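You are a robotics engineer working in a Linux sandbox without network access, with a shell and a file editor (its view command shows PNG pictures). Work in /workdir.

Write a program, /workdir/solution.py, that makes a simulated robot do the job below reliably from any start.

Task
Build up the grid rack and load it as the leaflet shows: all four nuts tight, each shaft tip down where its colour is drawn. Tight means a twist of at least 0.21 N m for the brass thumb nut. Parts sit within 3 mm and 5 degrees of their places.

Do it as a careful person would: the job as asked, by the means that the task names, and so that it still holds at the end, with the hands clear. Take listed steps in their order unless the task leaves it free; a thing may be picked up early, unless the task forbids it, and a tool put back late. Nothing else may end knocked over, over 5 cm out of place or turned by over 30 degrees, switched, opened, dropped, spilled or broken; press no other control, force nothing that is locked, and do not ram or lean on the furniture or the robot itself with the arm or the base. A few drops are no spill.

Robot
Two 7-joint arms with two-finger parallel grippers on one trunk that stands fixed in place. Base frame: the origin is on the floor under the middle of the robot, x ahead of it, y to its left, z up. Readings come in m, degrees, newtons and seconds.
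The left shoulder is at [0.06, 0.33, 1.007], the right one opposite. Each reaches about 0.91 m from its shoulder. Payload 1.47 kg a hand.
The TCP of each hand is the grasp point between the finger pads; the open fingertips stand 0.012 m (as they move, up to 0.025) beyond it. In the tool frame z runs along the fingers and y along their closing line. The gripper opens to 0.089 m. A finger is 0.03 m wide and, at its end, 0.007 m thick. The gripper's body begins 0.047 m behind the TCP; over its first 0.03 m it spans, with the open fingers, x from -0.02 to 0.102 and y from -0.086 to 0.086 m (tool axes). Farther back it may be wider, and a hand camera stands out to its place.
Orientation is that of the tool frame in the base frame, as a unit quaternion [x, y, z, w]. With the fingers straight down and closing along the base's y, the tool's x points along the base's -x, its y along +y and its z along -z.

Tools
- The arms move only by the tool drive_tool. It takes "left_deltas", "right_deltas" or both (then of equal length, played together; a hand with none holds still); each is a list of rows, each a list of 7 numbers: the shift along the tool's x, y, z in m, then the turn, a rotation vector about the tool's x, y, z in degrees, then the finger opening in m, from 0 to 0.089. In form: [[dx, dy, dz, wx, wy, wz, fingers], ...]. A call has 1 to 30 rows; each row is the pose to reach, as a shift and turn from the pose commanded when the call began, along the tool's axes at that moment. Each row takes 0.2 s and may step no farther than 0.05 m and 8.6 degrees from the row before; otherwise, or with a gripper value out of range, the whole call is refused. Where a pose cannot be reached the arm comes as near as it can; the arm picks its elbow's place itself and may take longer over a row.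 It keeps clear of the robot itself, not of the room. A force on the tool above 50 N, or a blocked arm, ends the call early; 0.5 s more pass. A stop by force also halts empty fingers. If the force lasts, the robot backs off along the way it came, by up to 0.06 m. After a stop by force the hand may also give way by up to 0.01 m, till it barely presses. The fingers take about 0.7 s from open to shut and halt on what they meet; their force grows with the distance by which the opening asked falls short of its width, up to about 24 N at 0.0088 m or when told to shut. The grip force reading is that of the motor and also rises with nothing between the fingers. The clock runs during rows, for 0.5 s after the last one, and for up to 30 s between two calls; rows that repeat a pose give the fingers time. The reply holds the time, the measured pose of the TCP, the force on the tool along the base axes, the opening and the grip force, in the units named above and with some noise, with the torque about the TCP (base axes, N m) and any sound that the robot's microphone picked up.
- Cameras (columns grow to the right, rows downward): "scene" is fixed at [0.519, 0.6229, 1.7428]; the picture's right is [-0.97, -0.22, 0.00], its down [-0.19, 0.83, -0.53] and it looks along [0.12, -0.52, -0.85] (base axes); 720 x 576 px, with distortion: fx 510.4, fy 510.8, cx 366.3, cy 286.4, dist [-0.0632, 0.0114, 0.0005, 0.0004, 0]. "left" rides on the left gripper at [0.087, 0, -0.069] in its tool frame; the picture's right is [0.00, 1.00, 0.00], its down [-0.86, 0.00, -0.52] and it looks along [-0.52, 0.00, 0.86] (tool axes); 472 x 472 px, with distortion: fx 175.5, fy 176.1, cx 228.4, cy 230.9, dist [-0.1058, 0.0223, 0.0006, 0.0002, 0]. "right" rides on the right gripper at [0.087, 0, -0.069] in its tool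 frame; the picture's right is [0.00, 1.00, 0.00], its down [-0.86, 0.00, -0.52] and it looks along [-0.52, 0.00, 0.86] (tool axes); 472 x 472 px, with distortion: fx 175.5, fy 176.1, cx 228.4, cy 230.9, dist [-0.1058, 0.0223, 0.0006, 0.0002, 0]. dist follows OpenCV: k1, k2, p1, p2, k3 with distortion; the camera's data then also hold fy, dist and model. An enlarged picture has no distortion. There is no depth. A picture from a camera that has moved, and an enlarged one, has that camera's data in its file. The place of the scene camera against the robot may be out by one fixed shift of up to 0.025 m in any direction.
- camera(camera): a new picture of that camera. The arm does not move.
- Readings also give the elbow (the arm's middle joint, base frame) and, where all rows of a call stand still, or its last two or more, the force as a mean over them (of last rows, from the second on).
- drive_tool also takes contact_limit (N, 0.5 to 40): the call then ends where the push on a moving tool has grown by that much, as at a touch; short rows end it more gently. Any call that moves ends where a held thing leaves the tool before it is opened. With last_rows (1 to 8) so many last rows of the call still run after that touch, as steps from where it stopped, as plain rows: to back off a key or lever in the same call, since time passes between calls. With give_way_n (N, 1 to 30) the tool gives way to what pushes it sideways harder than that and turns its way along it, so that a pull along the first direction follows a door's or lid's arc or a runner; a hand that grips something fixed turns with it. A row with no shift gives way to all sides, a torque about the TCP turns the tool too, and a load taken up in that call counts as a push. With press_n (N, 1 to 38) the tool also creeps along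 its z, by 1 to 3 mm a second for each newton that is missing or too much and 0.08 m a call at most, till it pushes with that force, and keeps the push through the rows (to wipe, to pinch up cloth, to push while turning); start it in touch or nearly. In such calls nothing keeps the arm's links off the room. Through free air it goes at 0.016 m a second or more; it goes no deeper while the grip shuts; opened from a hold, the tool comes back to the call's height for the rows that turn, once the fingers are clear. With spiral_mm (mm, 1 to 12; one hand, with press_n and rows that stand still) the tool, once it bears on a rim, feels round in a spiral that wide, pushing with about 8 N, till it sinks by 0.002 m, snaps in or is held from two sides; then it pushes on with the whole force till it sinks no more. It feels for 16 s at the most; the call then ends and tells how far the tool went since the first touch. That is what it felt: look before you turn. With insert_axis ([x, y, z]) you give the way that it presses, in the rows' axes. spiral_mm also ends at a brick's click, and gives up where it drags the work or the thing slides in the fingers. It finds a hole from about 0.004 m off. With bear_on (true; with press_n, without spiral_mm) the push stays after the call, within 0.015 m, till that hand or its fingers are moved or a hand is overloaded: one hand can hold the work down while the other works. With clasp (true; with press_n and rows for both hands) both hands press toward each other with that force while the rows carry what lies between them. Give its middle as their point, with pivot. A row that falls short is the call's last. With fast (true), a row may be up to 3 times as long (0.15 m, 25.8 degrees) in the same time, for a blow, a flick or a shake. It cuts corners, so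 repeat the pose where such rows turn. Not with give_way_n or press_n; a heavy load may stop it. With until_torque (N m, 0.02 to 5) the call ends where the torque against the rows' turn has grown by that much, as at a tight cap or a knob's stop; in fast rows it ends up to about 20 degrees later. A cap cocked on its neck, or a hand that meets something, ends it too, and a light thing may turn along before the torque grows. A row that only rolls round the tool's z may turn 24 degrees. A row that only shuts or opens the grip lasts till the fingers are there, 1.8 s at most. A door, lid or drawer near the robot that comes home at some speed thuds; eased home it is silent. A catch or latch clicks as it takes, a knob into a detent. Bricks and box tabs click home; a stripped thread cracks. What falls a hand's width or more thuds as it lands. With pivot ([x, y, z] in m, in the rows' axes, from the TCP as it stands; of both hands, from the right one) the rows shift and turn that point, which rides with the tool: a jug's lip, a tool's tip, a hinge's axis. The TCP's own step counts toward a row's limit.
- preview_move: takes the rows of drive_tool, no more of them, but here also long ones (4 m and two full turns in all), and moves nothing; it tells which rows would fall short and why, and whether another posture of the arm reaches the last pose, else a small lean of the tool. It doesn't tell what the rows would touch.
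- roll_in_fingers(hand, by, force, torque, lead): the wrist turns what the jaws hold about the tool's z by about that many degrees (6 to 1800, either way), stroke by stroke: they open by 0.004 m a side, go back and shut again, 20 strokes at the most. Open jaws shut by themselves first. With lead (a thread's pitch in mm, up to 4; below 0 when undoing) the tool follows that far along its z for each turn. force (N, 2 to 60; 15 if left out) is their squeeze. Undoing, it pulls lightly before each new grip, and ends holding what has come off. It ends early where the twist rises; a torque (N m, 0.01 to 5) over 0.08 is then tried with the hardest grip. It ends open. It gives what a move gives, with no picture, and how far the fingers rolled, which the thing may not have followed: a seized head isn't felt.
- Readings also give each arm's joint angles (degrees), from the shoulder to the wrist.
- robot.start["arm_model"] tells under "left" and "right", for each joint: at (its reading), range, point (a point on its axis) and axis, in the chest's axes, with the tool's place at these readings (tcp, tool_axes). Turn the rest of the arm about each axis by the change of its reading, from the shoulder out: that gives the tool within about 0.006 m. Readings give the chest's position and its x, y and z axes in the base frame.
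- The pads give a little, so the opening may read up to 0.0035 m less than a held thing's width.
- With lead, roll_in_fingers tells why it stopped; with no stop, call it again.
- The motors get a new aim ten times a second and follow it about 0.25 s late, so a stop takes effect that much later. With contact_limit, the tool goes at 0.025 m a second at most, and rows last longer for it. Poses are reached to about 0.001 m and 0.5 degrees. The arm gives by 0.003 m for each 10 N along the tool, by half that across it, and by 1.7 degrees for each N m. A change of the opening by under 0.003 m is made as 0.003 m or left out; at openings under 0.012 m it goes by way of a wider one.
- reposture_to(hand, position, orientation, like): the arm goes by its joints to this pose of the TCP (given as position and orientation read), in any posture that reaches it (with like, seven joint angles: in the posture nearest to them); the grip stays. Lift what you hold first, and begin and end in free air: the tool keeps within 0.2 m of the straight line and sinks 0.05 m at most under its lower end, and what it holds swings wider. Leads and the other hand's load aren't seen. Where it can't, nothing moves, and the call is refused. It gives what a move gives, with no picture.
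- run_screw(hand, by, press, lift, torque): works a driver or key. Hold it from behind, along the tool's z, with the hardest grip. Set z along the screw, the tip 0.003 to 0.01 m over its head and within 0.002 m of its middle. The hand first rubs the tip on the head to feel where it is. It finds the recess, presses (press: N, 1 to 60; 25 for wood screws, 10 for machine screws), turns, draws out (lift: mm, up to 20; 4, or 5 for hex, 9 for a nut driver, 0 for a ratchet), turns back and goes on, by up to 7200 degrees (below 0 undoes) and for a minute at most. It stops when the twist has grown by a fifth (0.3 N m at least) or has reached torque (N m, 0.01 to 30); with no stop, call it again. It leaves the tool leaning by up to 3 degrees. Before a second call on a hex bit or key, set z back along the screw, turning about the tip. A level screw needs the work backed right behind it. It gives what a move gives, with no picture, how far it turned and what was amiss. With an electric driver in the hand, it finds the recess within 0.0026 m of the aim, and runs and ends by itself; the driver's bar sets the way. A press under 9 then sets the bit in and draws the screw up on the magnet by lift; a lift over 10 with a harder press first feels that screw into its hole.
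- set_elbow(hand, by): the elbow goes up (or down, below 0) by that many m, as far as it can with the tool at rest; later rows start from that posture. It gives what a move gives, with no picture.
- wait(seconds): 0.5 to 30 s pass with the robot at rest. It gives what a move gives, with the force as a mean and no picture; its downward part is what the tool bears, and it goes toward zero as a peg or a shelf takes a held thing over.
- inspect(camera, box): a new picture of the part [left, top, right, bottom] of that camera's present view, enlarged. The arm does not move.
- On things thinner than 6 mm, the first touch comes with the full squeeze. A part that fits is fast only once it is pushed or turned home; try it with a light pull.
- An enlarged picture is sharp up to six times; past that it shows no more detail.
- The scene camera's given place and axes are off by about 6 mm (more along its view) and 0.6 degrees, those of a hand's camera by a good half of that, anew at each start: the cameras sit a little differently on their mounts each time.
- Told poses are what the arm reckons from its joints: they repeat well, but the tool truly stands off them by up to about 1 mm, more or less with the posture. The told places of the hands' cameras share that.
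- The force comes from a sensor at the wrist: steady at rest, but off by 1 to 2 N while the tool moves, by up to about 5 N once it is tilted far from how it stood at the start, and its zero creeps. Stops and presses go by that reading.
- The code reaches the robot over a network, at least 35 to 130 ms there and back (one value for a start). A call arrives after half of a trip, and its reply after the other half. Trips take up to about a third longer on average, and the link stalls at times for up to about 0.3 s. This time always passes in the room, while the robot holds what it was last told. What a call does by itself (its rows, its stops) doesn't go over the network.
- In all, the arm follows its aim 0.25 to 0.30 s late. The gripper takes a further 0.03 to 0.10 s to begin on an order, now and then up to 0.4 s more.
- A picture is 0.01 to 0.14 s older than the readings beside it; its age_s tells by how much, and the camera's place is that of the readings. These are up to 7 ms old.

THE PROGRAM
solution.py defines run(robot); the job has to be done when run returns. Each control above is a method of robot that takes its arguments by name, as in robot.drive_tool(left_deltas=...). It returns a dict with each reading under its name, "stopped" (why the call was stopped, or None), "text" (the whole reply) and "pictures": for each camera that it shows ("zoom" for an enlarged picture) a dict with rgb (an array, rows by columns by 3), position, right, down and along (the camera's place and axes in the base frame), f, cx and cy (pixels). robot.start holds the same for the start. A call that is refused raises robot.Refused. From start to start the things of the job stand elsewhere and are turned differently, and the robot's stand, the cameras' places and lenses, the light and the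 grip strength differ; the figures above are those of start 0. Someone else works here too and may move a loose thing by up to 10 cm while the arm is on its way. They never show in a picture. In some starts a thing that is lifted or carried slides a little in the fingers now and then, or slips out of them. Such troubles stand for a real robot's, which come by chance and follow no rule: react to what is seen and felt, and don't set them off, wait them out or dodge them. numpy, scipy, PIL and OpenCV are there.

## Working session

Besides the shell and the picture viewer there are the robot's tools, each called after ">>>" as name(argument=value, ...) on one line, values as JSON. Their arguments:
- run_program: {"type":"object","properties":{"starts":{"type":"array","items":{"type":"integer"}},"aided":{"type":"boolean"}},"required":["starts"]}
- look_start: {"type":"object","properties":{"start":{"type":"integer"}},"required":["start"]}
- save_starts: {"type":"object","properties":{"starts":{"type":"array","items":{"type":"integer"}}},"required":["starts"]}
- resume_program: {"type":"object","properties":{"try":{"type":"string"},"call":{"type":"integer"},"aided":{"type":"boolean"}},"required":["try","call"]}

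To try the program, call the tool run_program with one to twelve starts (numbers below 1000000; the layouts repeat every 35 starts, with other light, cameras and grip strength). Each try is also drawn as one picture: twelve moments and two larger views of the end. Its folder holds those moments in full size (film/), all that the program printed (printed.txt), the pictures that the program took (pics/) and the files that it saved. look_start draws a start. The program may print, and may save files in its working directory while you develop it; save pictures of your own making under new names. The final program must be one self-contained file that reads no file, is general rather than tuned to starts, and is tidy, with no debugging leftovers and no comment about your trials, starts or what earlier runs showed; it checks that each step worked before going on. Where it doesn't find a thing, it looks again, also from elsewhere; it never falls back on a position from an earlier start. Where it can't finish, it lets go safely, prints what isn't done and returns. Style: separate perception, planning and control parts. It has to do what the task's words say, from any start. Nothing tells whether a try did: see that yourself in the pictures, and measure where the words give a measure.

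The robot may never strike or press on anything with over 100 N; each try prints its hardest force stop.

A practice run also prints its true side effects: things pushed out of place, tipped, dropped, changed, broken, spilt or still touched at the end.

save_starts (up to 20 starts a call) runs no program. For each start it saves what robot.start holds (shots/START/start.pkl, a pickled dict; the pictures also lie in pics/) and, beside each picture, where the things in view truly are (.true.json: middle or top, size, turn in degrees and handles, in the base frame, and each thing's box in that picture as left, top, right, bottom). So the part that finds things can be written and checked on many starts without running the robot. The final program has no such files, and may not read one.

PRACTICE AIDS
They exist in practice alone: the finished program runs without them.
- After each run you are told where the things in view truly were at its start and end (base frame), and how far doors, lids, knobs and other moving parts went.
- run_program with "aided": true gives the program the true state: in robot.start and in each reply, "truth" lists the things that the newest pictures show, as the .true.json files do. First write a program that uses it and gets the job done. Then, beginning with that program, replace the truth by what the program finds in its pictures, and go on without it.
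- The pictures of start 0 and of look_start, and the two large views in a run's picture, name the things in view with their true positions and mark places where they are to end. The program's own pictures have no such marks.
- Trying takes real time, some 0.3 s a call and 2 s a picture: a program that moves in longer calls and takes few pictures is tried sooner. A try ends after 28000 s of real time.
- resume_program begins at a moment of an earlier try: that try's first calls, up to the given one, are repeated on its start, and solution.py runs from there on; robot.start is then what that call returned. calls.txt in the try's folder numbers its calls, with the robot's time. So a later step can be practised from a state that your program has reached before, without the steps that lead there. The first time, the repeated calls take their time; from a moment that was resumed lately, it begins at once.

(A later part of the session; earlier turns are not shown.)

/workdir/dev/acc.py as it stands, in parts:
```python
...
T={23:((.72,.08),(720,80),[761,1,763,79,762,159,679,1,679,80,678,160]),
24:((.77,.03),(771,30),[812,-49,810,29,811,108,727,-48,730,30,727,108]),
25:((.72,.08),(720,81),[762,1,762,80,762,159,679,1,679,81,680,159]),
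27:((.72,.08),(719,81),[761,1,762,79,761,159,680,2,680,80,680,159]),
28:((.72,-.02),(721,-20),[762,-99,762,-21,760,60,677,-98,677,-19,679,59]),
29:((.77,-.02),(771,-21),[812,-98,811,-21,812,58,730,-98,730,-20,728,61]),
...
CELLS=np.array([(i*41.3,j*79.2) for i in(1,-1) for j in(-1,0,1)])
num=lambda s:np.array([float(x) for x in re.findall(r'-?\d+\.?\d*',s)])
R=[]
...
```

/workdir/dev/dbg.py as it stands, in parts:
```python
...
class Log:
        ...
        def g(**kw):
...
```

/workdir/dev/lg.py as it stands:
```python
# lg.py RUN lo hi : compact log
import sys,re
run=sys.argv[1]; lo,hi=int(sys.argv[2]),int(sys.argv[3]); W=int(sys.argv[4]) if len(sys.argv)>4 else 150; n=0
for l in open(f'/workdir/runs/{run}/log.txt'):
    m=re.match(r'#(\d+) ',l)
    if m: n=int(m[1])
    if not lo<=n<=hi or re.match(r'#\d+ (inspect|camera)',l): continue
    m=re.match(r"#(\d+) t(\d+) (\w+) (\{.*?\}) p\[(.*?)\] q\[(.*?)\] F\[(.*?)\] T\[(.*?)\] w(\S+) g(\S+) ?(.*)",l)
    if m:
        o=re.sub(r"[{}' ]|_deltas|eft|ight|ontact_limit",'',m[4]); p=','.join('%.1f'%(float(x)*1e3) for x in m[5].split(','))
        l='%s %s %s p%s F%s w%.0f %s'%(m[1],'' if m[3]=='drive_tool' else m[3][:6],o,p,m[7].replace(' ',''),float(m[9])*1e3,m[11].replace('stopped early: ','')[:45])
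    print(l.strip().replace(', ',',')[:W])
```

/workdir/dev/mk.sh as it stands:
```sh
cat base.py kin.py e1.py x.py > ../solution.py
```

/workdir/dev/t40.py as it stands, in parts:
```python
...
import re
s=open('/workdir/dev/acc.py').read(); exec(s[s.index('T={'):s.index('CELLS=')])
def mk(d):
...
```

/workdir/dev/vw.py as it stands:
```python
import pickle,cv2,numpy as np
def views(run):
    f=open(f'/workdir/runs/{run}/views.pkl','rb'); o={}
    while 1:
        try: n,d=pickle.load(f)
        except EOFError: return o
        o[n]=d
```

```bash
cd /workdir; python - <<'EOF'
exec(open('/workdir/dev/vw.py').read())
V=views('038_start26')
ks=[127,128,129,131,148,150]
print([k for k in V if 120<k<160])
ims=[cv2.resize(cv2.imdecode(V[k]['rgb'],1),(472,472)) for k in ks]
cv2.imwrite('pics/a.png',np.vstack([np.hstack(ims[:3]),np.hstack(ims[3:6])])[...,::-1])
EOF
```

```text
[125, 127, 128, 129, 131, 148, 150, 155, 158, 159]
```

View /workdir/pics/a.png

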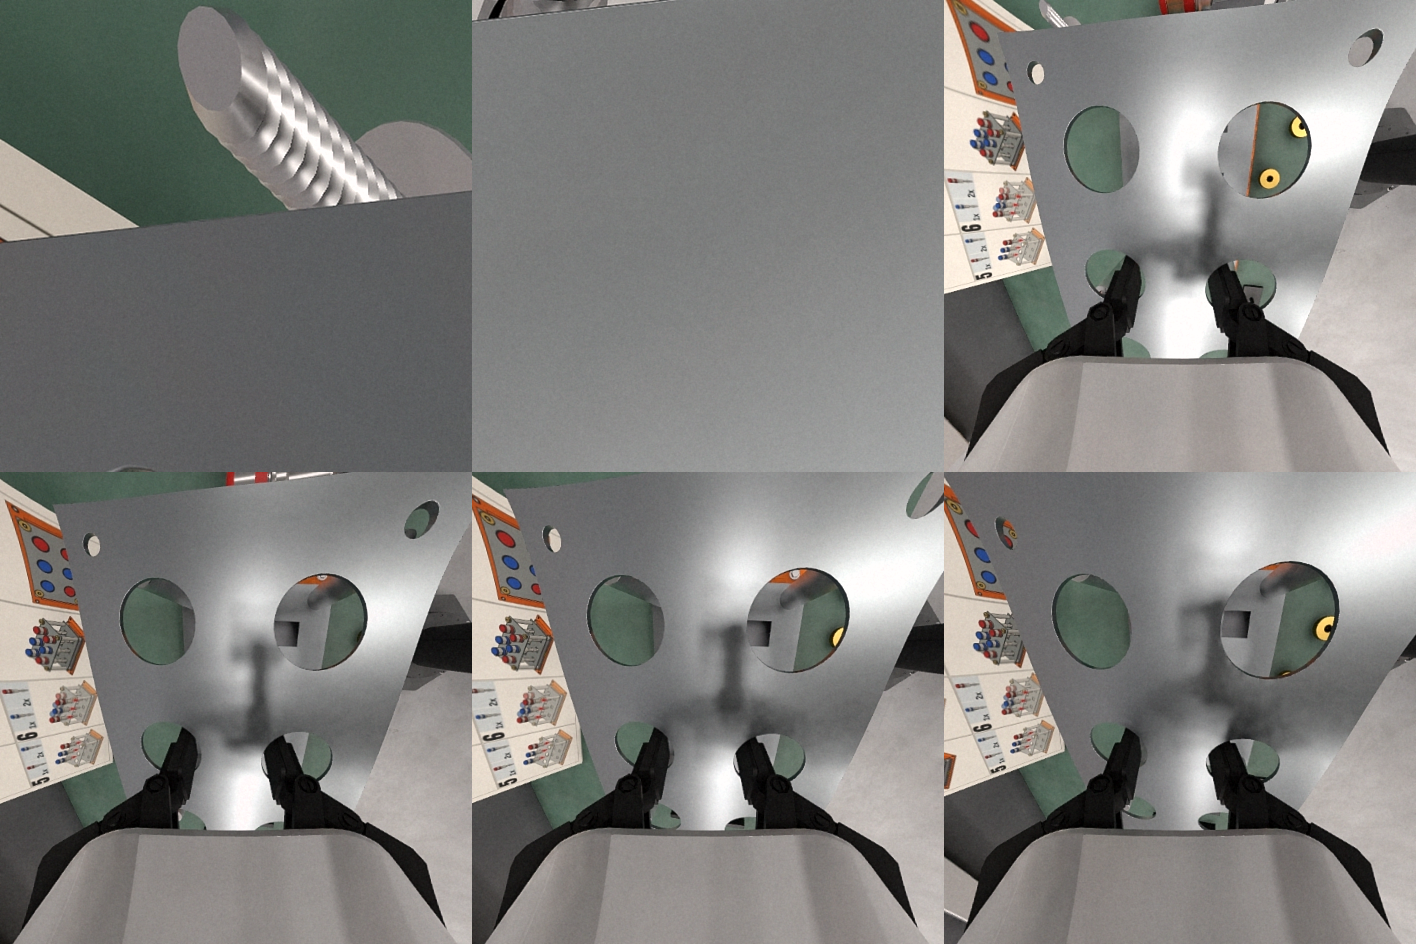

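```bash
cd /workdir; cat > dev/t41.py <<'EOF'
import re,os,numpy as np
s=open('/workdir/dev/acc.py').read(); exec(s[s.index('T={'):s.index('CELLS=')])
num=lambda s:np.array([float(x) for x in re.findall(r'-?\d+\.?\d*',s)])
np.set_printoptions(precision=1,suppress=True,sign=' ',floatmode='fixed')
for st,(c,pl,_) in T.items():
    L=os.popen(f'python /workdir/dev/lg.py 038_start{st} 0 420 200').read().split('\n'); c=np.array(c)*1e3
    i=[k for k,l in enumerate(L) if l.startswith('== install [grid')][0]; j=[k for k,l in enumerate(L) if l.startswith('== install [spacer')][0]
    studs={};tops={};side=None
    for l in L[j:i]:
        m=re.match(r'\d+ +([lr]):',l)
        if m: side=m[1]
        if l.startswith('>> locate') and 'None' not in l: g=num(l); studs[tuple(np.sign(g[:2]-c))]=(g[3:5]-g[:2],side,g[:2])
        if l.startswith('>> find_top [spacer') and 'None' not in l: g=num(l); tops[tuple(np.sign(g[:2]-c))]=g[3:5]-g[:2]
    cal=np.mean([v[2] for v in studs.values()],0)
    for l in L[i:]:
        m=re.match(r'\d+ +l:\S+ p(\S+) F(\S+)',l)
        if m: tool=num(m[1]); F=num(m[2])
        if l.startswith('>> fit_plate'): off=num(l.split('->')[1])[:3]-tool
        if 'c:8.0' in l: break
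    ideal=c+(tool+off)[:2]-pl
    print(st,''.join(v[1] for v in studs.values()),'cal',cal-c,'ideal',ideal-cal,'studs',np.mean([v[0] for v in studs.values()],0),'tops',np.mean(list(tops.values()),0),'F',F[:2])
EOF
python dev/t41.py; grep -n "^def search_pattern" -A10 src/c_plan.py; grep -n "^def between" -A16 src/*.py; grep -n "^def pointing" -A8 src/a_head.py;  sed -n 92,110p src/a_head.py
```

```text
23 llll cal [ 0.6 -1.6] ideal [-0.1 -0.2] studs [ 0.5 -0.3] tops [-0.1 -0.9] F [-0.4  0.6]
24 rlll cal [ 0.9 -0.9] ideal [-0.6 -0.4] studs [ 0.8  0.2] tops [ 0.4 -0.3] F [ 0.4  0.4]
25 llll cal [-1.2 -0.9] ideal [-0.2 -0.7] studs [ 0.8 -0.4] tops [ 0.8 -0.3] F [-0.5 -0.4]
27 llll cal [-0.7  0.0] ideal [ 0.1 -1.0] studs [ 0.7 -0.1] tops [ 0.2  0.2] F [ 0.0  0.4]
28 llll cal [ 1.0 -0.9] ideal [-0.5 -1.1] studs [ 0.8 -0.3] tops [ 0.5 -0.7] F [-0.7 -0.2]
29 rlll cal [-0.6 -1.0] ideal [-0.4  0.7] studs [ 0.6 -0.2] tops [ 0.5  0.0] F [-0.9  0.1]
30 lll cal [ 23.6  40.3] ideal [-25.2 -40.6] studs [ 0.9 -0.1] tops [ 0.5  0.1] F [-1.0 -3.0]
31 llll cal [-0.8 -0.2] ideal [ 1.0  1.7] studs [ 1.2  1.0] tops [ 0.4  1.1] F [ 3.8  0.5]
32 llll cal [ 1.2 -1.0] ideal [-1.4 -0.5] studs [ 1.1 -0.7] tops [ 1.0 -0.8] F [-2.7  0.7]
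33 rlll cal [-0.7 -0.6] ideal [ 1.4 -1.2] studs [ 1.1  0.2] tops [ 1.0 -0.2] F [-4.4  2.0]
34 llll cal [ 0.8  0.0] ideal [ 1.2 -0.1] studs [ 0.9  0.5] tops [ 1.1  0.5] F [ 0.8  0.4]
928:def search_pattern(yaw, step, rings):
929-    """Level shifts by which to feel for a hole: rings round the aim, each beginning along the heading yaw."""
930-    shifts = [np.zeros(3)]
931-    for k in range(1, rings + 1):
932-        shifts += [level(yaw + turn) * step * k for turn in sorted(np.arange(0, 360, 60 / k), key=lambda turn: abs(wrapped(turn, 180)))]
933-    return shifts
934-
src/a_head.py:196:def between(start, end, step, angle):
src/a_head.py-197-    """Poses that lead from start to end in even steps, without the start."""
src/a_head.py-198-    count = max(1, np.linalg.norm(end.p - start.p) / step, angle_between(start.R, end.R) / angle)
src/a_head.py-199-    return [blend(start, end, share) for share in np.linspace(0, 1, int(np.ceil(count)) + 1)[1:]]
src/a_head.py-200-
src/a_head.py-201-
src/a_head.py-202-def along(poses, step, angle):
src/a_head.py-203-    """The way through the poses in even steps, without the first pose."""
src/a_head.py-204-    return [pose for a, b in zip(poses, poses[1:]) for pose in between(a, b, step, angle)]
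src/a_head.py-205-
src/a_head.py-206-
src/a_head.py-207-def nearest_on(way, pose):
src/a_head.py-208-    """The pose on a way that lies nearest to the given one."""
src/a_head.py-209-    vectors = np.array([[*each.p, *0.1 * each.R.ravel()] for each in (*way, pose)])
src/a_head.py-210-    spans, offsets = np.diff(vectors[:-1], axis=0), vectors[-1] - vectors[:-2]
src/a_head.py-211-    shares = np.clip((spans * offsets).sum(1) / ((spans ** 2).sum(1) + 1e-12), 0, 1)
src/a_head.py-212-    k = np.linalg.norm(offsets - spans * shares[:, None], axis=1).argmin()
149:def pointing(position, axis):
150-    """The frame with this z axis and a level y axis."""
151-    lean = np.degrees(np.arctan2(np.hypot(axis[0], axis[1]), axis[2]))
152-    return Pose(np.asarray(position, float), rotation(UP, heading(axis)) @ rotation([0, 1, 0], lean))
153-
154-
155-def at(frame, x, y, z=0.0):
156-    """A point of a frame, in base coordinates."""
157-    return frame.p + frame.R @ np.array([x, y, z])

@dataclass(eq=False)
class Part:
    kind: Kind
    pose: Pose

    @property
    def middle(self):
        return at(self.pose, 0, 0, -self.kind.length / 2)

    @property
    def lean(self):
        return np.degrees(np.arccos(np.clip(self.pose.R[2, 2], -1, 1)))

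    def reversed(self):
        """The same part with its other end taken for the top."""
        return Part(self.kind, pointing(at(self.pose, 0, 0, -self.kind.length), -self.pose.R[:, 2]))
```

```bash
cd /workdir; python dev/lg.py 038_start26 152 330 150 | grep -v "^[0-9]* *[lr]:[0-9]* p.* w[78][0-9]$\|arrived" | cut -c1-150 | head -75; grep -n "^def plate_grip" -A46 src/c_plan.py
```

```text
152  l:9 p745.9,106.0,1013.5 F-0.7,0.5,0.9 w0 stopped in row 7 (left hand): the held thing
== install [grid plate [0 0 0.109] method]
153  l:1 p746.2,106.2,1013.5 F-0.6,0.3,0.5 w56
154  l:15 p769.6,79.7,967.7 F-0.3,0.3,0.7 w56
>> fit_plate  -> None 0.2s
== seek [grid plate [743.3,100.8,943.9]]
>> find_plate  -> P([759.6,86.7,903.1] z[0.148,-0.001,0.989]) 1.9s
>> examine  -> grid [759.4,86.7,901.6] ax[0.148,-0.001,0.989] 2.0s
160  l:1 p658.1,129.3,1033.5 F-0.3,0.7,0.6 w56
161  l:8 p769.3,79.2,967.2 F-0.2,0.3,0.7 w56
>> fit_plate  -> None 0.2s
== restore_plate [grid [759.4,86.7,901.6] ax[0.148,-0.001,0.989]]
>> workable  -> [G(left P([759.4,87.5,905.8] z[0.066,-0.28,-0.958]) sp1.4 m0.0) [P([756.8,98.7,944.2] z[0.066,-0.28,-0.958]) P([759.4,87.5,905.8] z[0.
== pick [grid [759.4,86.7,901.6] ax[0.148,-0.001,0.989] G(left P([759.4,87.5,905.8] z[0.066,-0.28,-0.958]) sp1.4 m0.0)]
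>> refit [grid [759.4,86.7,901.6] ax[0.148,-0.001,0.989]] -> grid [759.3,87.3,902.0] ax[0.144,-0.001,0.99] 0.1s
169  l:8,c:4.0 p759.5,87.5,906.2 F-0.2,0.1,1.0 w76
170  l:1 p759.2,87.9,906.7 F-7.3,1.3,1.9 w50
171  l:7 p759.4,91.6,928.2 F-3.5,4.6,-8.2 w49
172  l:4 p760.2,92.5,934.2 F-3.4,9.1,-8.8 w48
173  l:4 p760.8,92.7,936.4 F-5.1,13.9,-8.9 w48
== unload [Hand]
== put_down [Hand P([779.0,410.6,767.8] z[0.237,-0.247,-0.94]) 0.0756]
174  l:30 p754.2,87.5,965.4 F0.6,3.1,2.2 w0 stopped in row 3 (left hand): the held thing
!! put_down the grid plate slipped out of the fingers
175  l:10 p733.6,92.0,1023.9 F-0.7,0.5,0.8 w0
== install [grid plate [0 0 0.109] method]
176  l:1 p733.6,92.0,1023.8 F-0.6,0.6,0.8 w56
177  l:6 p709.1,100.7,1079.3 F-0.4,0.4,0.9 w56
178 repost hand:l p768.9,80.1,1079.4 F-0.5,0.3,0.7 w56
179  l:7 p769.5,79.8,967.6 F0.0,0.6,0.9 w56
>> fit_plate  -> None 0.4s
== seek [grid plate [754.4,86.7,960.8]]
>> find_plate  -> P([760.7,85.9,903.0] z[0.148,-0.0,0.989]) 1.8s
>> examine  -> grid [760.5,85.9,901.6] ax[0.148,-0.0,0.989] 2.0s
185  l:1 p671.2,115.8,1033.8 F-0.4,0.7,0.7 w56
186  l:8 p769.1,79.4,967.2 F-0.5,0.8,0.7 w56
>> fit_plate  -> None 0.3s
== restore_plate [grid [760.5,85.9,901.6] ax[0.148,-0.0,0.989]]
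>> workable  -> [G(left P([760.5,88.4,907.1] z[0.035,-0.517,-0.855]) sp10.8 m0.0) [P([759.1,109.1,941.3] z[0.035,-0.517,-0.855]) P([760.5,88.4,907.1] 
== pick [grid [760.5,85.9,901.6] ax[0.148,-0.0,0.989] G(left P([760.5,88.4,907.1] z[0.035,-0.517,-0.855]) sp10.8 m0.0)]
>> refit [grid [760.5,85.9,901.6] ax[0.148,-0.0,0.989]] -> grid [760.4,86.5,902.3] ax[0.145,-0.005,0.989] 0.1s
192  l:9,c:4.0 p759.8,104.5,935.9 F-0.3,-0.1,2.2 w76 stopped in row 5 (left hand): CONTACT
193  l:7,c:4.0 p759.8,104.5,935.8 F0.2,0.0,3.0 w76 stopped in row 2 (left hand): CONTACT
!! pick the fingers missed the grid plate
== install [grid plate [0 0 0.109] method]
197  l:1 p742.7,113.9,1001.5 F-0.3,0.3,0.8 w56
198  l:15 p769.7,79.8,968.2 F-0.3,0.6,0.7 w56
>> fit_plate  -> None 0.1s
== seek [grid plate [760.5,85.9,901.6]]
>> find_plate  -> P([760.9,85.9,903.2] z[0.149,0.001,0.989]) 1.2s
>> examine  -> grid [760.7,85.9,901.7] ax[0.149,0.001,0.989] 1.3s
>> find_plate  -> P([760.2,86.0,903.3] z[0.15,-0.002,0.989]) 1.3s
>> examine  -> grid [760.0,86.0,901.8] ax[0.15,-0.002,0.989] 1.4s
>> find_plate  -> P([760.8,85.7,902.4] z[0.146,-0.002,0.989]) 1.1s
>> examine  -> grid [760.6,85.7,900.9] ax[0.146,-0.002,0.989] 1.2s
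>> find_plate  -> None 55.1s
>> examine  -> None 55.2s
>> find_plate  -> None 45.4s
>> examine  -> None 45.5s
>> find_plate  -> None 54.4s
>> examine  -> None 54.7s
>> find_plate  -> None 41.8s
>> examine  -> None 42.0s
>> find_plate  -> None 44.4s
>> examine  -> None 44.6s
>> find_plate  -> None 52.7s
>> examine  -> None 52.9s
>> find_plate  -> None 55.5s
>> examine  -> None 55.7s
>> find_plate  -> None 61.4s
>> examine  -> None 61.6s
>> find_plate  -> None 53.0s
>> examine  -> None 53.1s
243 repost hand:r p379.5,-469.7,1116.6 F-0.8,0.2,0.3 w89
245  l:1 p380.2,470.4,1118.2 F-0.1,1.2,0.4 w56
860:def plate_grip(model, plate, hold, bench):
861-    """The grip on the grid plate by a hold, with the room that it leaves under the holes."""
862-    frame = plate.pose if plate.pose.R[:, 0] @ level(45) > 0 else Pose(plate.pose.p, plate.pose.R @ rotation(UP, 180))
863-    pose = compose(frame, hold)
864-    way = stacked([pose, withdrawn(pose, 0.04)])
865-    space = min(room(model, way, opening, bench.without(plate)).min() for opening in (PLATE_OPENING, PLATE_WIDTH))
866-    if (placed(pose, pad_corners(PLATE_WIDTH))[:, 2] < bench.table - 0.001).any():
867-        space = -1.0
868-    return Grip(model.side, pose, among(way, 1), inverse(hold), PLATE_WIDTH, PLATE_OPENING, space, 0.0)
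869-
870-
871-def fitting_grip(model, plate, bench):
872-    """The deep grip on the grid plate that leans forward as far as it takes to get over the studs; or None."""
873-    for depth in (0.023, 0.019):
874-        options = [plate_hold(lean, 15 - lean / 2, depth) for lean in range(21)]
875-        hold = next((hold for lean, hold in enumerate(options) if model.spare_reach(
876-            compose(plate_over_studs(bench.rack, np.clip(lean - 5, 0, 4)), hold)) > 0.008), options[-1])
877-        grip = plate_grip(model, plate, hold, bench)
878-        if grip.space > LEAST_SPACE:
879-            return grip
880-    return None
881-
882-
883-def shifting_grips(model, plate, bench):
884-    """Any grips with which to bring the grid plate back onto its stand, those by the middle holes first."""
885-    options = itertools.product(sorted({y for _, y in CELLS}, key=abs), (0.016, 0.011, 0.007, 0.003), (0, 7, 14), (0, 15, -15, 30, -30))
886-    found = [plate_grip(model, plate, shifted(plate_hold(lean, tilt, depth + 0.001 * lean), [0, y, 0]), bench)
887-             for y, depth, lean, tilt in options if depth > 0.0005 * abs(tilt)]
888-    return [grip for grip in found if grip.space > 0.001]
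889-
890-
891-def plate_pitch(model, held, rack):
892-    """How far the held grid plate has to be pitched for the arm to get it over the studs."""
893-    return next((pitch for pitch in range(4) if model.spare_reach(compose(plate_over_studs(rack, pitch), inverse(held))) > 0.008), 4)
894-
895-
896-def head_hold(model, seat):
897-    """A shaft's frame in the tool's, for the steepest hold on its head with which the arm gets it over a seat."""
898-    options = [inverse(among(HEAD_HOLDS.poses, k)) for k in range(len(HEAD_HOLDS.merits))]
899-    return next((held for held in options
900-                 if model.spare_reach(standing(held, seat + UP * 0.16, model.bearing(seat))) > 0.02), options[-1])
901-
902-
903-def side_post(model, bench):
904-    """The tool pose from which an arm's camera sees the side of a part that hangs over the rack."""
905-    aside = np.sign(model.shoulder[1])
906-    return tool_at(bench.at(-0.07, aside * 0.3, 0.17), heading(bench.rack.R[:, 0]) - aside * 70, 80)
```

```bash
cd /workdir; wc -l src/*.py; cat src/a_head.py; cat dev/ed.py; cat src/mk.sh
```

```text
   215 src/a_head.py
   658 src/b_see.py
   934 src/c_plan.py
   343 src/d_control.py
   730 src/e_job.py
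  2880 total
"""Builds the grid rack and loads it as the leaflet shows.

The file has four parts: perception (pictures to places), planning (places to
tool poses and arm postures), control (poses to robot calls) and the job.
Lengths are in metres, angles in degrees, forces in newtons.
"""
import contextlib
import copy
import functools
import itertools
from collections import namedtuple
from dataclasses import dataclass

import cv2
import numpy as np
from scipy.ndimage import maximum_filter1d
from scipy.optimize import least_squares
from scipy.sparse import csr_matrix
from scipy.sparse.csgraph import dijkstra
from scipy.spatial import cKDTree
from scipy.spatial.transform import Rotation

# ---------------------------------------------------------------------------
# Sizes of the parts. The rack's frame has its origin in the middle of the
# lower plate's top face, x toward the back row and y to the left.
# ---------------------------------------------------------------------------
PLATE_HALF = (0.090, 0.135)
PLATE_THICKNESS = 0.003
PLATE_STAND_HEIGHT = 0.022
CELLS = [(i * 0.0413, j * 0.0792) for i in (1, -1) for j in (-1, 0, 1)]
CORNERS = [(i * 0.074, j * 0.119) for i in (1, -1) for j in (-1, 1)]
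SQUARE_HALF = 0.0143
CELL_RADIUS = 0.0223
CORNER_HOLE_RADIUS = 0.0052
NEST_HALF = (0.100, 0.165)
NEST_DEPTH = 0.037
FLANGE_HEIGHT = 0.006
TABLE_DEPTH = 0.040
TABLE_FRONT = -0.22
STUD_RADIUS = 0.004
STUD_TOP_RADIUS = 0.0032
STUD_HEIGHT = 0.126
SPACER_RADIUS = 0.0113
SPACER_MOUTH_RADIUS = 0.0055
SPACER_BORE_RADIUS = 0.0045
SPACER_LENGTH = 0.106
SPACER_STAND_HEIGHT = 0.006
DECK_HEIGHT = SPACER_LENGTH + PLATE_THICKNESS
NUT_RADIUS = 0.014
NUT_BORE_RADIUS = 0.0049
NUT_DISC = 0.0095
NUT_BOSS_RADIUS = 0.0075
NUT_HEIGHT = 0.015
SHAFT_LENGTH = 0.180
HEAD_RADIUS = 0.022
HEAD_LENGTH = 0.049
BODY_RADIUS = 0.016
# A part's frame has its origin in the middle of its top face and z pointing out of it.
# A round stretch is given by two depths under that face and a radius.
SHAFT_CAP = (0.0, 0.0073, 0.0222)
SHAFT_WAIST = (0.010, 0.025, 0.0196)
SHAFT_BAND = (0.028, 0.039, 0.0222)
SHAFT_BODY = (0.060, 0.095, 0.0158)
SHAFT_NECK = (0.108, 0.129, 0.009)
SHAFT_TIP = (0.154, 0.180, 0.007)
# The leaflet's board leans back; its view from above is drawn to scale.
LEAFLET_SLANT = 60.0
LEAFLET_HALF = (0.152, 0.212)
LEAFLET_MIDDLE_FROM_MAP = (0.087, 0.151)
MAP_HEIGHT = 0.060
MAP_SCALE = 0.277

# The hand, in the tool frame.
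FINGER_HALF_WIDTH = 0.015
FINGER_THICKNESS = 0.007
FULL_OPENING = 0.089
CAMERA_IN_TOOL = np.array([0.087, 0.0, -0.069])

SIDES = ("left", "right")
UP = np.array([0.0, 0.0, 1.0])

Pose = namedtuple("Pose", "p R")
Kind = namedtuple("Kind", "name colour length stretches")

PLATE = Kind("grid plate", "steel", PLATE_THICKNESS, ())
SPACER = Kind("spacer", "steel", SPACER_LENGTH, ((0.0, SPACER_LENGTH, SPACER_RADIUS),))
NUT = Kind("nut", "brass", NUT_HEIGHT, ((0.0, NUT_DISC, NUT_RADIUS), (NUT_DISC, NUT_HEIGHT, NUT_BOSS_RADIUS)))
SHAFTS = {colour: Kind(f"{colour} shaft", colour, SHAFT_LENGTH,
                       ((0.0, 0.060, HEAD_RADIUS), SHAFT_BODY, (0.095, 0.154, 0.013), SHAFT_TIP))
          for colour in ("red", "blue")}


@dataclass(eq=False)
class Part:
    kind: Kind
    pose: Pose

    @property
    def middle(self):
        return at(self.pose, 0, 0, -self.kind.length / 2)

    @property
    def lean(self):
        return np.degrees(np.arccos(np.clip(self.pose.R[2, 2], -1, 1)))

    def reversed(self):
        """The same part with its other end taken for the top."""
        return Part(self.kind, pointing(at(self.pose, 0, 0, -self.kind.length), -self.pose.R[:, 2]))


class Failure(Exception):
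    """A step could not be done."""


def opposite(side):
    return SIDES[1 - SIDES.index(side)]


def unit(vector):
    vector = np.asarray(vector, float)
    return vector / np.linalg.norm(vector)


def rotation(axis, degrees):
    return Rotation.from_rotvec(unit(axis) * np.radians(degrees)).as_matrix()


def heading(vector):
    return np.degrees(np.arctan2(vector[1], vector[0]))


def level(yaw):
    """The level unit vector with this heading."""
    return np.array([np.cos(np.radians(yaw)), np.sin(np.radians(yaw)), 0.0])


def wrapped(degrees, period=360.0):
    return (degrees + period / 2) % period - period / 2


def angle_between(first, second):
    return np.degrees(Rotation.from_matrix(first.T @ second).magnitude())


def upright(position, yaw):
    return Pose(np.asarray(position, float), rotation(UP, yaw))


def pointing(position, axis):
    """The frame with this z axis and a level y axis."""
    lean = np.degrees(np.arctan2(np.hypot(axis[0], axis[1]), axis[2]))
    return Pose(np.asarray(position, float), rotation(UP, heading(axis)) @ rotation([0, 1, 0], lean))


def at(frame, x, y, z=0.0):
    """A point of a frame, in base coordinates."""
    return frame.p + frame.R @ np.array([x, y, z])


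def shifted(pose, shift):
    return Pose(pose.p + shift, pose.R)


def turned(pose, centre, axis, degrees):
    turn = rotation(axis, degrees)
    return Pose(centre + turn @ (pose.p - centre), turn @ pose.R)


def nudged(pose, change):
    """A pose after a shift and a rotation vector (radians) in its own axes."""
    return Pose(pose.p + pose.R @ change[:3], pose.R @ cv2.Rodrigues(np.array(change[3:6], float))[0])


def compose(first, second):
    return Pose(first.p + second.p @ first.R.T, first.R @ second.R)


def inverse(pose):
    return Pose(-pose.R.T @ pose.p, pose.R.T)


def stacked(poses):
    """Many poses as one, for the functions that work on many at once."""
    return Pose(np.array([pose.p for pose in poses]), np.array([pose.R for pose in poses]))


def among(many, index):
    return Pose(many.p[index], many.R[index])


def blend(start, end, share):
    turn = Rotation.from_matrix(start.R.T @ end.R).as_rotvec()
    return Pose(start.p + (end.p - start.p) * share, start.R @ Rotation.from_rotvec(turn * share).as_matrix())


def between(start, end, step, angle):
    """Poses that lead from start to end in even steps, without the start."""
    count = max(1, np.linalg.norm(end.p - start.p) / step, angle_between(start.R, end.R) / angle)
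    return [blend(start, end, share) for share in np.linspace(0, 1, int(np.ceil(count)) + 1)[1:]]


def along(poses, step, angle):
    """The way through the poses in even steps, without the first pose."""
    return [pose for a, b in zip(poses, poses[1:]) for pose in between(a, b, step, angle)]


def nearest_on(way, pose):
    """The pose on a way that lies nearest to the given one."""
    vectors = np.array([[*each.p, *0.1 * each.R.ravel()] for each in (*way, pose)])
    spans, offsets = np.diff(vectors[:-1], axis=0), vectors[-1] - vectors[:-2]
    shares = np.clip((spans * offsets).sum(1) / ((spans ** 2).sum(1) + 1e-12), 0, 1)
    k = np.linalg.norm(offsets - spans * shares[:, None], axis=1).argmin()
    return blend(way[k], way[k + 1], shares[k])


def sub(f,a,b,n=1):
    s=open(f).read(); assert s.count(a)>=1,(f,a); assert n!=1 or s.count(a)==1,(f,a,s.count(a)); open(f,'w').write(s.replace(a,b))
def cut(f,a,b,new):
    s=open(f).read(); assert s.count(a)==1,(f,a,s.count(a)); i=s.index(a); j=s.index(b,i) if b else len(s); open(f,'w').write(s[:i]+new+s[j:])
H,B,C,D,J=['/workdir/src/%s.py'%x for x in('a_head','b_see','c_plan','d_control','e_job')]
cd /workdir/src
if [ -n "$1" ]; then cat [a-f]_*.py ../dev/dbg.py ../dev/$1 > ../solution.py; else cat [a-f]_*.py > ../solution.py; fi
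python3 -m py_compile ../solution.py
```

```bash
cd /workdir; sed -n 1,420p src/e_job.py
```

```text
# ---------------------------------------------------------------------------
# The job
# ---------------------------------------------------------------------------
WORK_AREA = np.array([0.72, 0.0, 0.78])
# Views are given by the swing round the target and the slant from straight down.
CALIBRATION_VIEWS = [(0, 10), (45, 25), (60, 15), (0, 3), (-60, 15), (-45, 25)]
LOOKOUTS = [(0.0, 0.0, DECK_HEIGHT), *itertools.product((-0.1, 0.12), (-0.52, -0.26, 0.0, 0.26, 0.52), [0.0])]
PLATE_SLOPES = [(x, y) for y in (0, 14, -14, 28, -28) for x in (0, -13, -26, -39, -52, 13, 26, 39)]
TRIES = 10
NUMERICAL_ERRORS = (ValueError, IndexError, np.linalg.LinAlgError, cv2.error)


class Cell:
    """The robot at its bench: looking round, and keeping track of the things."""

    def __init__(self, robot):
        self.link = Link(robot)
        self.bench = Bench(upright(WORK_AREA, 0.0))
        self.bench.fixtures["unseen"] = [slab(self.bench.rack, (0.3, 0.7), -TABLE_DEPTH, 0.17)]
        self.hands = {side: Hand(self.link, side, self.bench) for side in SIDES}
        self.models = [hand.model for hand in self.hands.values()]
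        self.eyes = {name: Eye(self.link, name, self.hands) for name in (*SIDES, "scene")}
        self.racks = {}
        self.colours = None
        self.finds, self.blind_spots, self.balked = [], [], []
        self.drags_left = 30
        self.seats = None

    def park(self, side):
        hand, aside = self.hands[side], 1 if side == "left" else -1
        rest = tool_at(hand.model.shoulder + [0.32, aside * 0.14, 0.11], aside * 20, 15)
        if np.linalg.norm(hand.pose.p - rest.p) > 0.02:
            hand.travel([rest])

    def use(self, side):
        """The hand of one side, with the other out of its way and the rack as this arm measures it."""
        self.park(opposite(side))
        self.bench.rack = self.racks.get(side, self.bench.rack)
        return self.hands[side]

    def side_of(self, point):
        return "left" if point[1] > 0 else "right"

    def look(self, side, target, radius, swing=0.0, slant=5.0, distance=0.35):
        hand = self.use(side)
        hand.travel([viewpoint(hand.model, target, swing, slant, distance, self.bench)], FULL_OPENING)
        return self.eyes[side].zoom(target, radius)

    def survey(self):
        self.bench.loose = []
        self.spot_rack()
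        for side in reversed(SIDES):
            self.calibrate(side)
            self.scan(side)
            if self.colours is None:
                self.read_leaflet(side)
        if self.colours is None:
            raise Failure("the leaflet could not be read")
        self.bench.enter_holders()
        del self.bench.fixtures["unseen"]

    def spot_rack(self):
        """Finds the rack roughly: with the scene camera, past the parked arms, then with the hands' cameras."""
        def views():
            yield self.eyes["scene"].view()
            for side in SIDES:
                self.park(side)
            yield self.eyes["scene"].view()
            for side in SIDES:
                yield self.look(side, WORK_AREA, 0.4, distance=0.45)

        for view in views():
            rack = find_rack(view, WORK_AREA, (0.25, 0.45), 0.12, np.arange(-44, 45, 4))
            if rack is not None:
                self.bench.rack = rack
                self.bench.fixtures["unseen"] = [slab(rack, (0.25, 0.55), -TABLE_DEPTH, 0.13)]
                return
        raise Failure("the rack was not found")

    def calibrate(self, side):
        """Measures the rack, and how the hand's camera sits, from all round."""
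        rack, views = None, []
        for swing, slant in CALIBRATION_VIEWS:
            views.append(self.look(side, self.bench.rack.p, 0.17, swing, slant))
            rack = rack or find_rack(views[-1], self.bench.rack.p, (0.05, 0.05), 0.04,
                                     heading(self.bench.rack.R[:, 0]) + np.arange(-8, 9, 4))
            self.bench.rack = rack or self.bench.rack
        mount, rack, quality = calibrate(views, self.bench.rack)
        if quality < 0.4:
            raise Failure(f"the {side} camera did not make out the rack")
        eye = self.eyes[side]
        eye.mount, eye.cast = mount, eye.cast * colour_cast(views, rack)
        self.racks[side] = self.bench.rack = rack

    def read_leaflet(self, side):
        """Reads the colours from the leaflet's view from above, and notes where its board stands."""
        eye = self.eyes[side]
        self.look(side, self.bench.at(0.25, -0.1, 0), 0.2, slant=40, distance=0.45)
        for y, x in itertools.product((-0.15, -0.35, 0.05, 0.25, 0.45), (0.25, 0.12)):
            view = eye.zoom(self.bench.at(x, y, 0.02), 0.17)
            found = find_map(view)
            if found:
                view = eye.zoom(view.at_height(found[1], self.bench.table + MAP_HEIGHT).mean(0), 0.07)
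                again = find_map(view)
                if again and again[0] == found[0]:
                    self.colours = again[0]
                    board = leaflet_frame(view, again[1], self.bench.table)
                    self.bench.fixtures["leaflet"] = [slab(board, LEAFLET_HALF, -0.01, 0.004)]
                    return

    def scan(self, side):
        """Looks over the rack and over one side of it for the parts as they are laid out."""
        bench = self.bench
        for y in (0.0, 0.32 if side == "left" else -0.32):
            middle = bench.at(-0.02, y, -0.03)
            view = self.look(side, middle, 0.27, slant=10, distance=0.4)
            bench.enter(find_nuts(view, bench.table))
            if y < 0:
                bench.enter(find_shafts(view, bench.rack.p[2]))
            if y > 0:
                tops = np.append(middle[:2], bench.table + SPACER_STAND_HEIGHT + SPACER_LENGTH)
                bench.enter(find_spacers(view, tops, (0.27, 0.27)))
                plate = find_plate(view, bench.rack, np.append(middle[:2], bench.table), (0.15, 0.15), [PLATE_STAND_HEIGHT + PLATE_THICKNESS])
                bench.loose += [] if plate is None else [Part(PLATE, plate)]

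    def triangulate(self, kind, centre, radius, slant):
        """The likeliest unknown round part of a kind that views from three sides show near centre, after its quality."""
        bench, side = self.bench, self.side_of(centre)

        def unexplained(view):
            return [seen for seen in sightings(view, kind, centre, radius, bench.table) if not bench.explains(seen, kind)][:6]

        views, candidates = [self.look(side, centre, radius)], []
        first = unexplained(views[0])
        if first:
            views += [self.look(side, centre, radius, swing, slant) for swing in (50, -50)]
            for sighting in itertools.chain(first, (seen for view in views[1:] for seen in unexplained(view)[:2])):
                candidates += measure(views, kind, sighting, bench.table)
                if bench.likeliest(candidates)[0] > 0.62:
                    break
        return bench.likeliest(candidates)

    def examine(self, kind, centre):
        """A part of a kind that is not yet known, lying in any way near centre; or None."""
        if kind == PLATE:
            side = self.side_of(centre)
            self.look(side, centre, 0.18)
            plate = find_plate(self.eyes[side].view(), self.bench.rack, centre, (0.14, 0.16), np.arange(-0.03, 0.17, 0.02), PLATE_SLOPES)
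            return None if plate is None else Part(PLATE, plate)
        quality, part = self.triangulate(kind, centre, 0.19, 25)
        if quality > 0.42:
            closer = self.triangulate(kind, part.middle, kind.length / 2 + 0.04, 35)
            if closer[0] > 0.5 or quality < 0.62:
                quality, part = closer
        return self.bench.settled(part) if quality > 0.5 else None

    def seek(self, kind, near):
        """Looks for a part of a kind, first where it was last and then all over the table; whether it was found.

        What is found in one place for the third time counts only if there is nothing else."""
        bench, found = self.bench, []

        def repeats(part):
            return sum(other.kind == kind and np.linalg.norm(part.middle - other.middle) < 0.01 for other in self.finds)

        lookouts = sorted((bench.at(*spot) for spot in LOOKOUTS), key=lambda point: np.linalg.norm((point - near)[:2]))
        for part in filter(None, (self.examine(kind, centre) for centre in [np.append(near[:2], bench.rack.p[2]), *lookouts])):
            found.append(part)
            if repeats(part) < 2:
                break
        if found:
            bench.loose.insert(0, min(found, key=repeats))
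            self.finds.append(bench.loose[0])
        return bool(found)

    def seek_lost(self):
        while self.bench.lost:
            part = self.bench.lost[-1]
            self.seek(part.kind, part.middle)
            self.bench.lost.pop()

    def stock(self, kind):
        """The loose parts of a kind, the last found first; looks for one if none is known."""
        if not any(part.kind == kind for part in self.bench.loose) and not self.seek(kind, self.bench.at(0, 0.3, 0)):
            raise Failure(f"no {kind.name} was found")
        return [part for part in self.bench.loose if part.kind == kind]

    def stud_top(self, side, corner):
        """A stud's top as the hand's camera sees it from where it is."""
        guess = self.bench.at(*corner, STUD_HEIGHT)
        top = locate(self.eyes[side].zoom(guess, 0.015), STUD_OUTLINE, guess, 0.004)
        return guess if top is None or np.linalg.norm(top - guess) > 0.004 else top

    def top_near(self, side, kind, guess, within, rise, plugged=False):
        """The middle of an upright part's top face as the hand's camera sees it from where it is, or None."""
        view = self.eyes[side].zoom(guess, kind.stretches[0][2] + within + 0.005)
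        return find_top(view, kind, guess, within, rise, plugged)


class Handler(Cell):
    """Taking loose parts up and setting them down."""

    def balks(self, pose):
        """How often the fingers have failed to get to about this pose."""
        return sum(np.linalg.norm(pose.p - other.p) < 0.015 and angle_between(pose.R, other.R) < 15 for other in self.balked)

    def workable(self, part, grips, onward):
        """One of the first grips that an arm can easily go on from, and its way; onward gives the poses to follow."""
        solids, best, least, rank = self.bench.solids(part), (None, None), 50.0, 0
        for grip in grips[:100]:
            hand = self.hands[grip.side]
            way = [grip.approach, grip.pose, grip.approach, *onward(grip)]
            strain = rank + 15 * self.balks(grip.pose) + hand.model.best_posture(way, solids, hand.joints)[1]
            if strain < least:
                best, least = (grip, way), strain
            rank += np.isfinite(strain)
            if least < rank + 7:
                break
        return best

    def close_look(self, side, part):
        """The part as the hand's camera sees it from where it is. It counts as lost till it is in the fingers.

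        A part that was missed here before, and then found in the same place, is only hidden from this side."""
        eye = self.eyes[side]
        seen = refit(eye.view() if part.kind == PLATE else eye.zoom(part.middle, part.kind.length / 2 + 0.025), part)
        self.bench.lose(part)
        if seen is None and all(np.linalg.norm(part.middle - spot) > 0.005 for spot in self.blind_spots):
            self.blind_spots.append(part.middle)
            raise Failure(f"the {part.kind.name} was not where it had been")
        return seen or part

    def grasp(self, part, grip, way):
        """Shuts a hand on a part; gives the hand."""
        hand = self.use(grip.side)
        self.balked.append(grip.pose)
        hand.travel(way, grip.opening)
        seen = self.close_look(grip.side, part)
        change = compose(seen.pose, inverse(part.pose))
        approach, pose = compose(change, grip.approach), compose(change, grip.pose)
        hand.settle(approach, 0.001)
        if hand.feel_to(pose, 4.0, 0.005) > 0.004 or not hand.shut_on(grip.width):
            hand.fingers(grip.opening)
            hand.float_to(approach, step=0.01)
            raise Failure(f"the fingers missed the {part.kind.name}")
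        self.balked.pop()
        self.bench.lost.remove(part)
        hand.hold(part.kind, compose(pose, grip.held))
        return hand

    def pick(self, part, grip, way):
        """Takes a part up and lifts it off what it lies on; gives the hand."""
        hand = self.grasp(part, grip, way)
        axis = hand.load.pose.R[:, 2]
        upright_rod = part.kind not in (NUT, PLATE) and axis[2] > 0.6
        hand.glide(shifted(hand.aim, axis * 0.042 if upright_rod else UP * (0.008 if part.kind == NUT else 0.03)), step=0.008)
        return hand

    def fetch(self, part, choice, onward, sides=SIDES):
        """Picks a part up by one of these holds; where none will do, moves it to a better place instead."""
        models = [self.hands[side].model for side in sides]
        grip, way = self.workable(part, free_grips(models, part, choice, self.bench) if choice else [], onward)
        if grip is None:
            self.rearrange(part)
            raise Failure(f"the {part.kind.name} had to be moved first")
        return self.pick(part, grip, way)

    def rearrange(self, part):
        """Moves a part to the front of the rack, turned as near as can be to the way it is wanted."""
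        pairs = transfers(self.models, part, self.bench)
        downs = {id(grip): down for grip, down in pairs}
        grip, way = self.workable(part, [grip for grip, _ in pairs], lambda grip: [shifted(downs[id(grip)], UP * 0.1), downs[id(grip)]])
        if grip is not None:
            self.put_down(self.pick(part, grip, way), downs[id(grip)], grip.opening)
        else:
            self.drag(part)

    def restore_plate(self, plate):
        """Lifts the grid plate back onto its stand, or slides it there where only outer holes have room."""
        model, stand = self.hands["left"].model, self.bench.plate_stand
        options = [] if stand is None else shifting_grips(model, plate, self.bench)
        grip, way = self.workable(plate, options, lambda grip: [compose(stand, inverse(grip.held))])
        if grip is None:
            raise Failure("there is no room to take the grid plate")
        if np.linalg.norm(grip.held.p) < 0.04:
            self.unload(self.pick(plate, grip, way))
        else:
            hand = self.grasp(plate, grip, way)
            hand.move(shifted(way[-1], UP * 0.002), step=0.005, angle=2.0, contact_limit=20.0)
            hand.let_go(PLATE_OPENING, UP * 0.05)

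    def put_down(self, hand, down, opening):
        hand.carry(shifted(down, UP * 0.015), down)
        hand.feel_to(shifted(down, -UP * 0.004), 3.0, 0.002)
        hand.let_go(opening, UP * 0.05)
        self.seek_lost()

    def bearable(self, drag):
        hand = self.hands[drag.side]
        return hand.model.best_posture([drag.pose, shifted(drag.pose, drag.shift)], self.bench.solids(), hand.joints)[1] < 50

    def drag(self, part):
        """Shifts a part along the table toward where there is room to take it."""
        options = (drag for least in (0.0015, -0.002)
                   for drag in sorted(drags(self.models, part, self.bench, least), key=lambda drag: self.balks(drag.pose)))
        drag = next(filter(self.bearable, options), None) if self.drags_left else None
        if drag is None:
            self.bench.lose(part)
            raise Failure(f"there is no room to take or to shift the {part.kind.name}")
        self.drags_left -= 1
        self.balked.append(drag.pose)
        seen = refit(self.look(drag.side, part.middle, part.kind.length / 2 + 0.025, distance=0.2), part) or part
        hand, start = self.hands[drag.side], compose(seen.pose, compose(inverse(part.pose), drag.pose))
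        hand.travel([shifted(start, UP * 0.03), start, shifted(start, drag.shift)], drag.opening)
        self.bench.lose(part)
        hand.settle(shifted(start, UP * 0.014), 0.0005)
        if drag.manner == "hook":
            hand.feel_to(shifted(start, -UP * 0.003), 3.0, 0.001)
            hand.wipe(drag.shift, 5.0)
        elif hand.feel_to(start, 3.0, 0.001) < 0.003:
            if drag.manner == "tow":
                hand.fingers(0.0)
                start = shifted(start, UP * 0.003)
            hand.feel_to(shifted(start, drag.shift), 14.0 if part.kind.colour in SHAFTS else 8.0, 0.002)
            hand.fingers(drag.opening)
        if hand.rise_to(hand.pose.p[2] + 0.04, step=0.005, contact_limit=12.0):
            hand.float_to(shifted(start, UP * 0.008), shifted(start, UP * 0.03), step=0.004, contact_limit=12.0)
        self.finds.clear()
        self.seek_lost()

    def measure_held(self, hand):
        """Finds the round part in a hand; whether it lies there about as it was thought to."""
        eye, kind = self.eyes[hand.side], hand.held.kind

        def end_on(part, within=0.008):
            if unit(at(hand.pose, *CAMERA_IN_TOOL) - part.pose.p)[2] < 0.8 or part.lean > 15:
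                return None
            return find_end_on(eye.zoom(part.pose.p, kind.stretches[0][2] + within + 0.004), part, within)

        seen = None if kind.colour in SHAFTS else end_on(hand.load)
        if seen is None:
            swung_part = self.from_the_side(hand) if kind != NUT and np.linalg.norm(hand.held.pose.p) < 0.04 else None
            guess = swung_part or hand.load
            seen = end_on(guess) or end_on(guess, 0.025) if kind.colour in SHAFTS else None
            seen = seen or find_held(eye.zoom((guess.pose.p + hand.pose.p) / 2, 0.06), guess, hand.pose, 0 if swung_part else 45)
        if seen is None:
            raise Failure(f"the {kind.name} is not seen in the hand")
        thought = hand.load.pose
        hand.hold(kind, seen.pose)
        return np.linalg.norm(seen.pose.p - thought.p) < 0.006 and np.linalg.norm(seen.pose.R[:, 2] - thought.R[:, 2]) < 0.05

    def from_the_side(self, hand):
        """The part that hangs in a hand, swung as the other hand's camera sees it; or None."""
        other = self.hands[opposite(hand.side)]
        post = side_post(other.model, self.bench)
        if np.linalg.norm(other.pose.p - post.p) > 0.02:
            other.travel([post])
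        return find_swung(self.eyes[other.side].zoom(hand.load.middle, 0.6 * hand.held.kind.length + 0.01), hand.load, hand.pose)

    def present(self, hand, stations):
        """Brings the load to the first of the stations that suit the way it lies in the fingers when it gets there."""
        for _ in range(3):
            way = stations(hand.held.pose)
            if room(hand.model, stacked(way), hand.opening, self.bench).min() < 0 and self.unload(hand):
                raise Failure("a part had slid too far in the fingers")
            hand.carry(*way)
            if self.measure_held(hand):
                return
        raise Failure(f"the {hand.held.kind.name} keeps sliding in the fingers")

    def unload(self, hand):
        """Sets what a hand holds down, the grid plate on its stand; whether there was a place for it."""
        if hand.held.kind == PLATE:
            stand, opening = self.bench.plate_stand, PLATE_OPENING
            down = stand and compose(stand, inverse(hand.held.pose))
        else:
            opening = min(FULL_OPENING, hand.opening + 0.016)
            down, _ = set_down(hand.model, hand.load, hand.held.pose, opening, self.bench)
        if down is not None:
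            self.put_down(hand, down, opening)
        return down is not None

    def persist(self, step, *arguments):
        """Repeats a step till it succeeds. A part that it fails with twice in the hand is set down and taken anew."""
        stuck = 0
        for tries_left in reversed(range(TRIES)):
            try:
                for hand in self.hands.values():
                    if hand.held and stuck > 1:
                        self.unload(hand)
                return step(*arguments)
            except (Failure, *NUMERICAL_ERRORS) as error:
                if not tries_left:
                    raise Failure(error) from error
                stuck = stuck + 1 if self.holder() else 0
                self.back_off()
        return None

    def stand_clear(self):
        """Sets down what the hands hold and takes them away from the bench."""
        for _ in range(3):
            with contextlib.suppress(Failure):
                for hand in self.hands.values():
                    if hand.held and not self.unload(hand):
                        hand.feel_to(shifted(hand.pose, -UP * 0.25))
                        hand.let_go(FULL_OPENING, UP * 0.05)
                for side in SIDES:
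                    self.park(side)
                return

    def holder(self):
        return next((hand for hand in self.hands.values() if hand.held), None)

    def back_off(self):
        """Lifts the empty hands away from whatever lies near their fingers."""
        for hand in self.hands.values():
            if not hand.held and hand.pose.p[2] < self.bench.table + 0.25:
                hand.rise_to(hand.pose.p[2] + 0.06, step=0.015)
```

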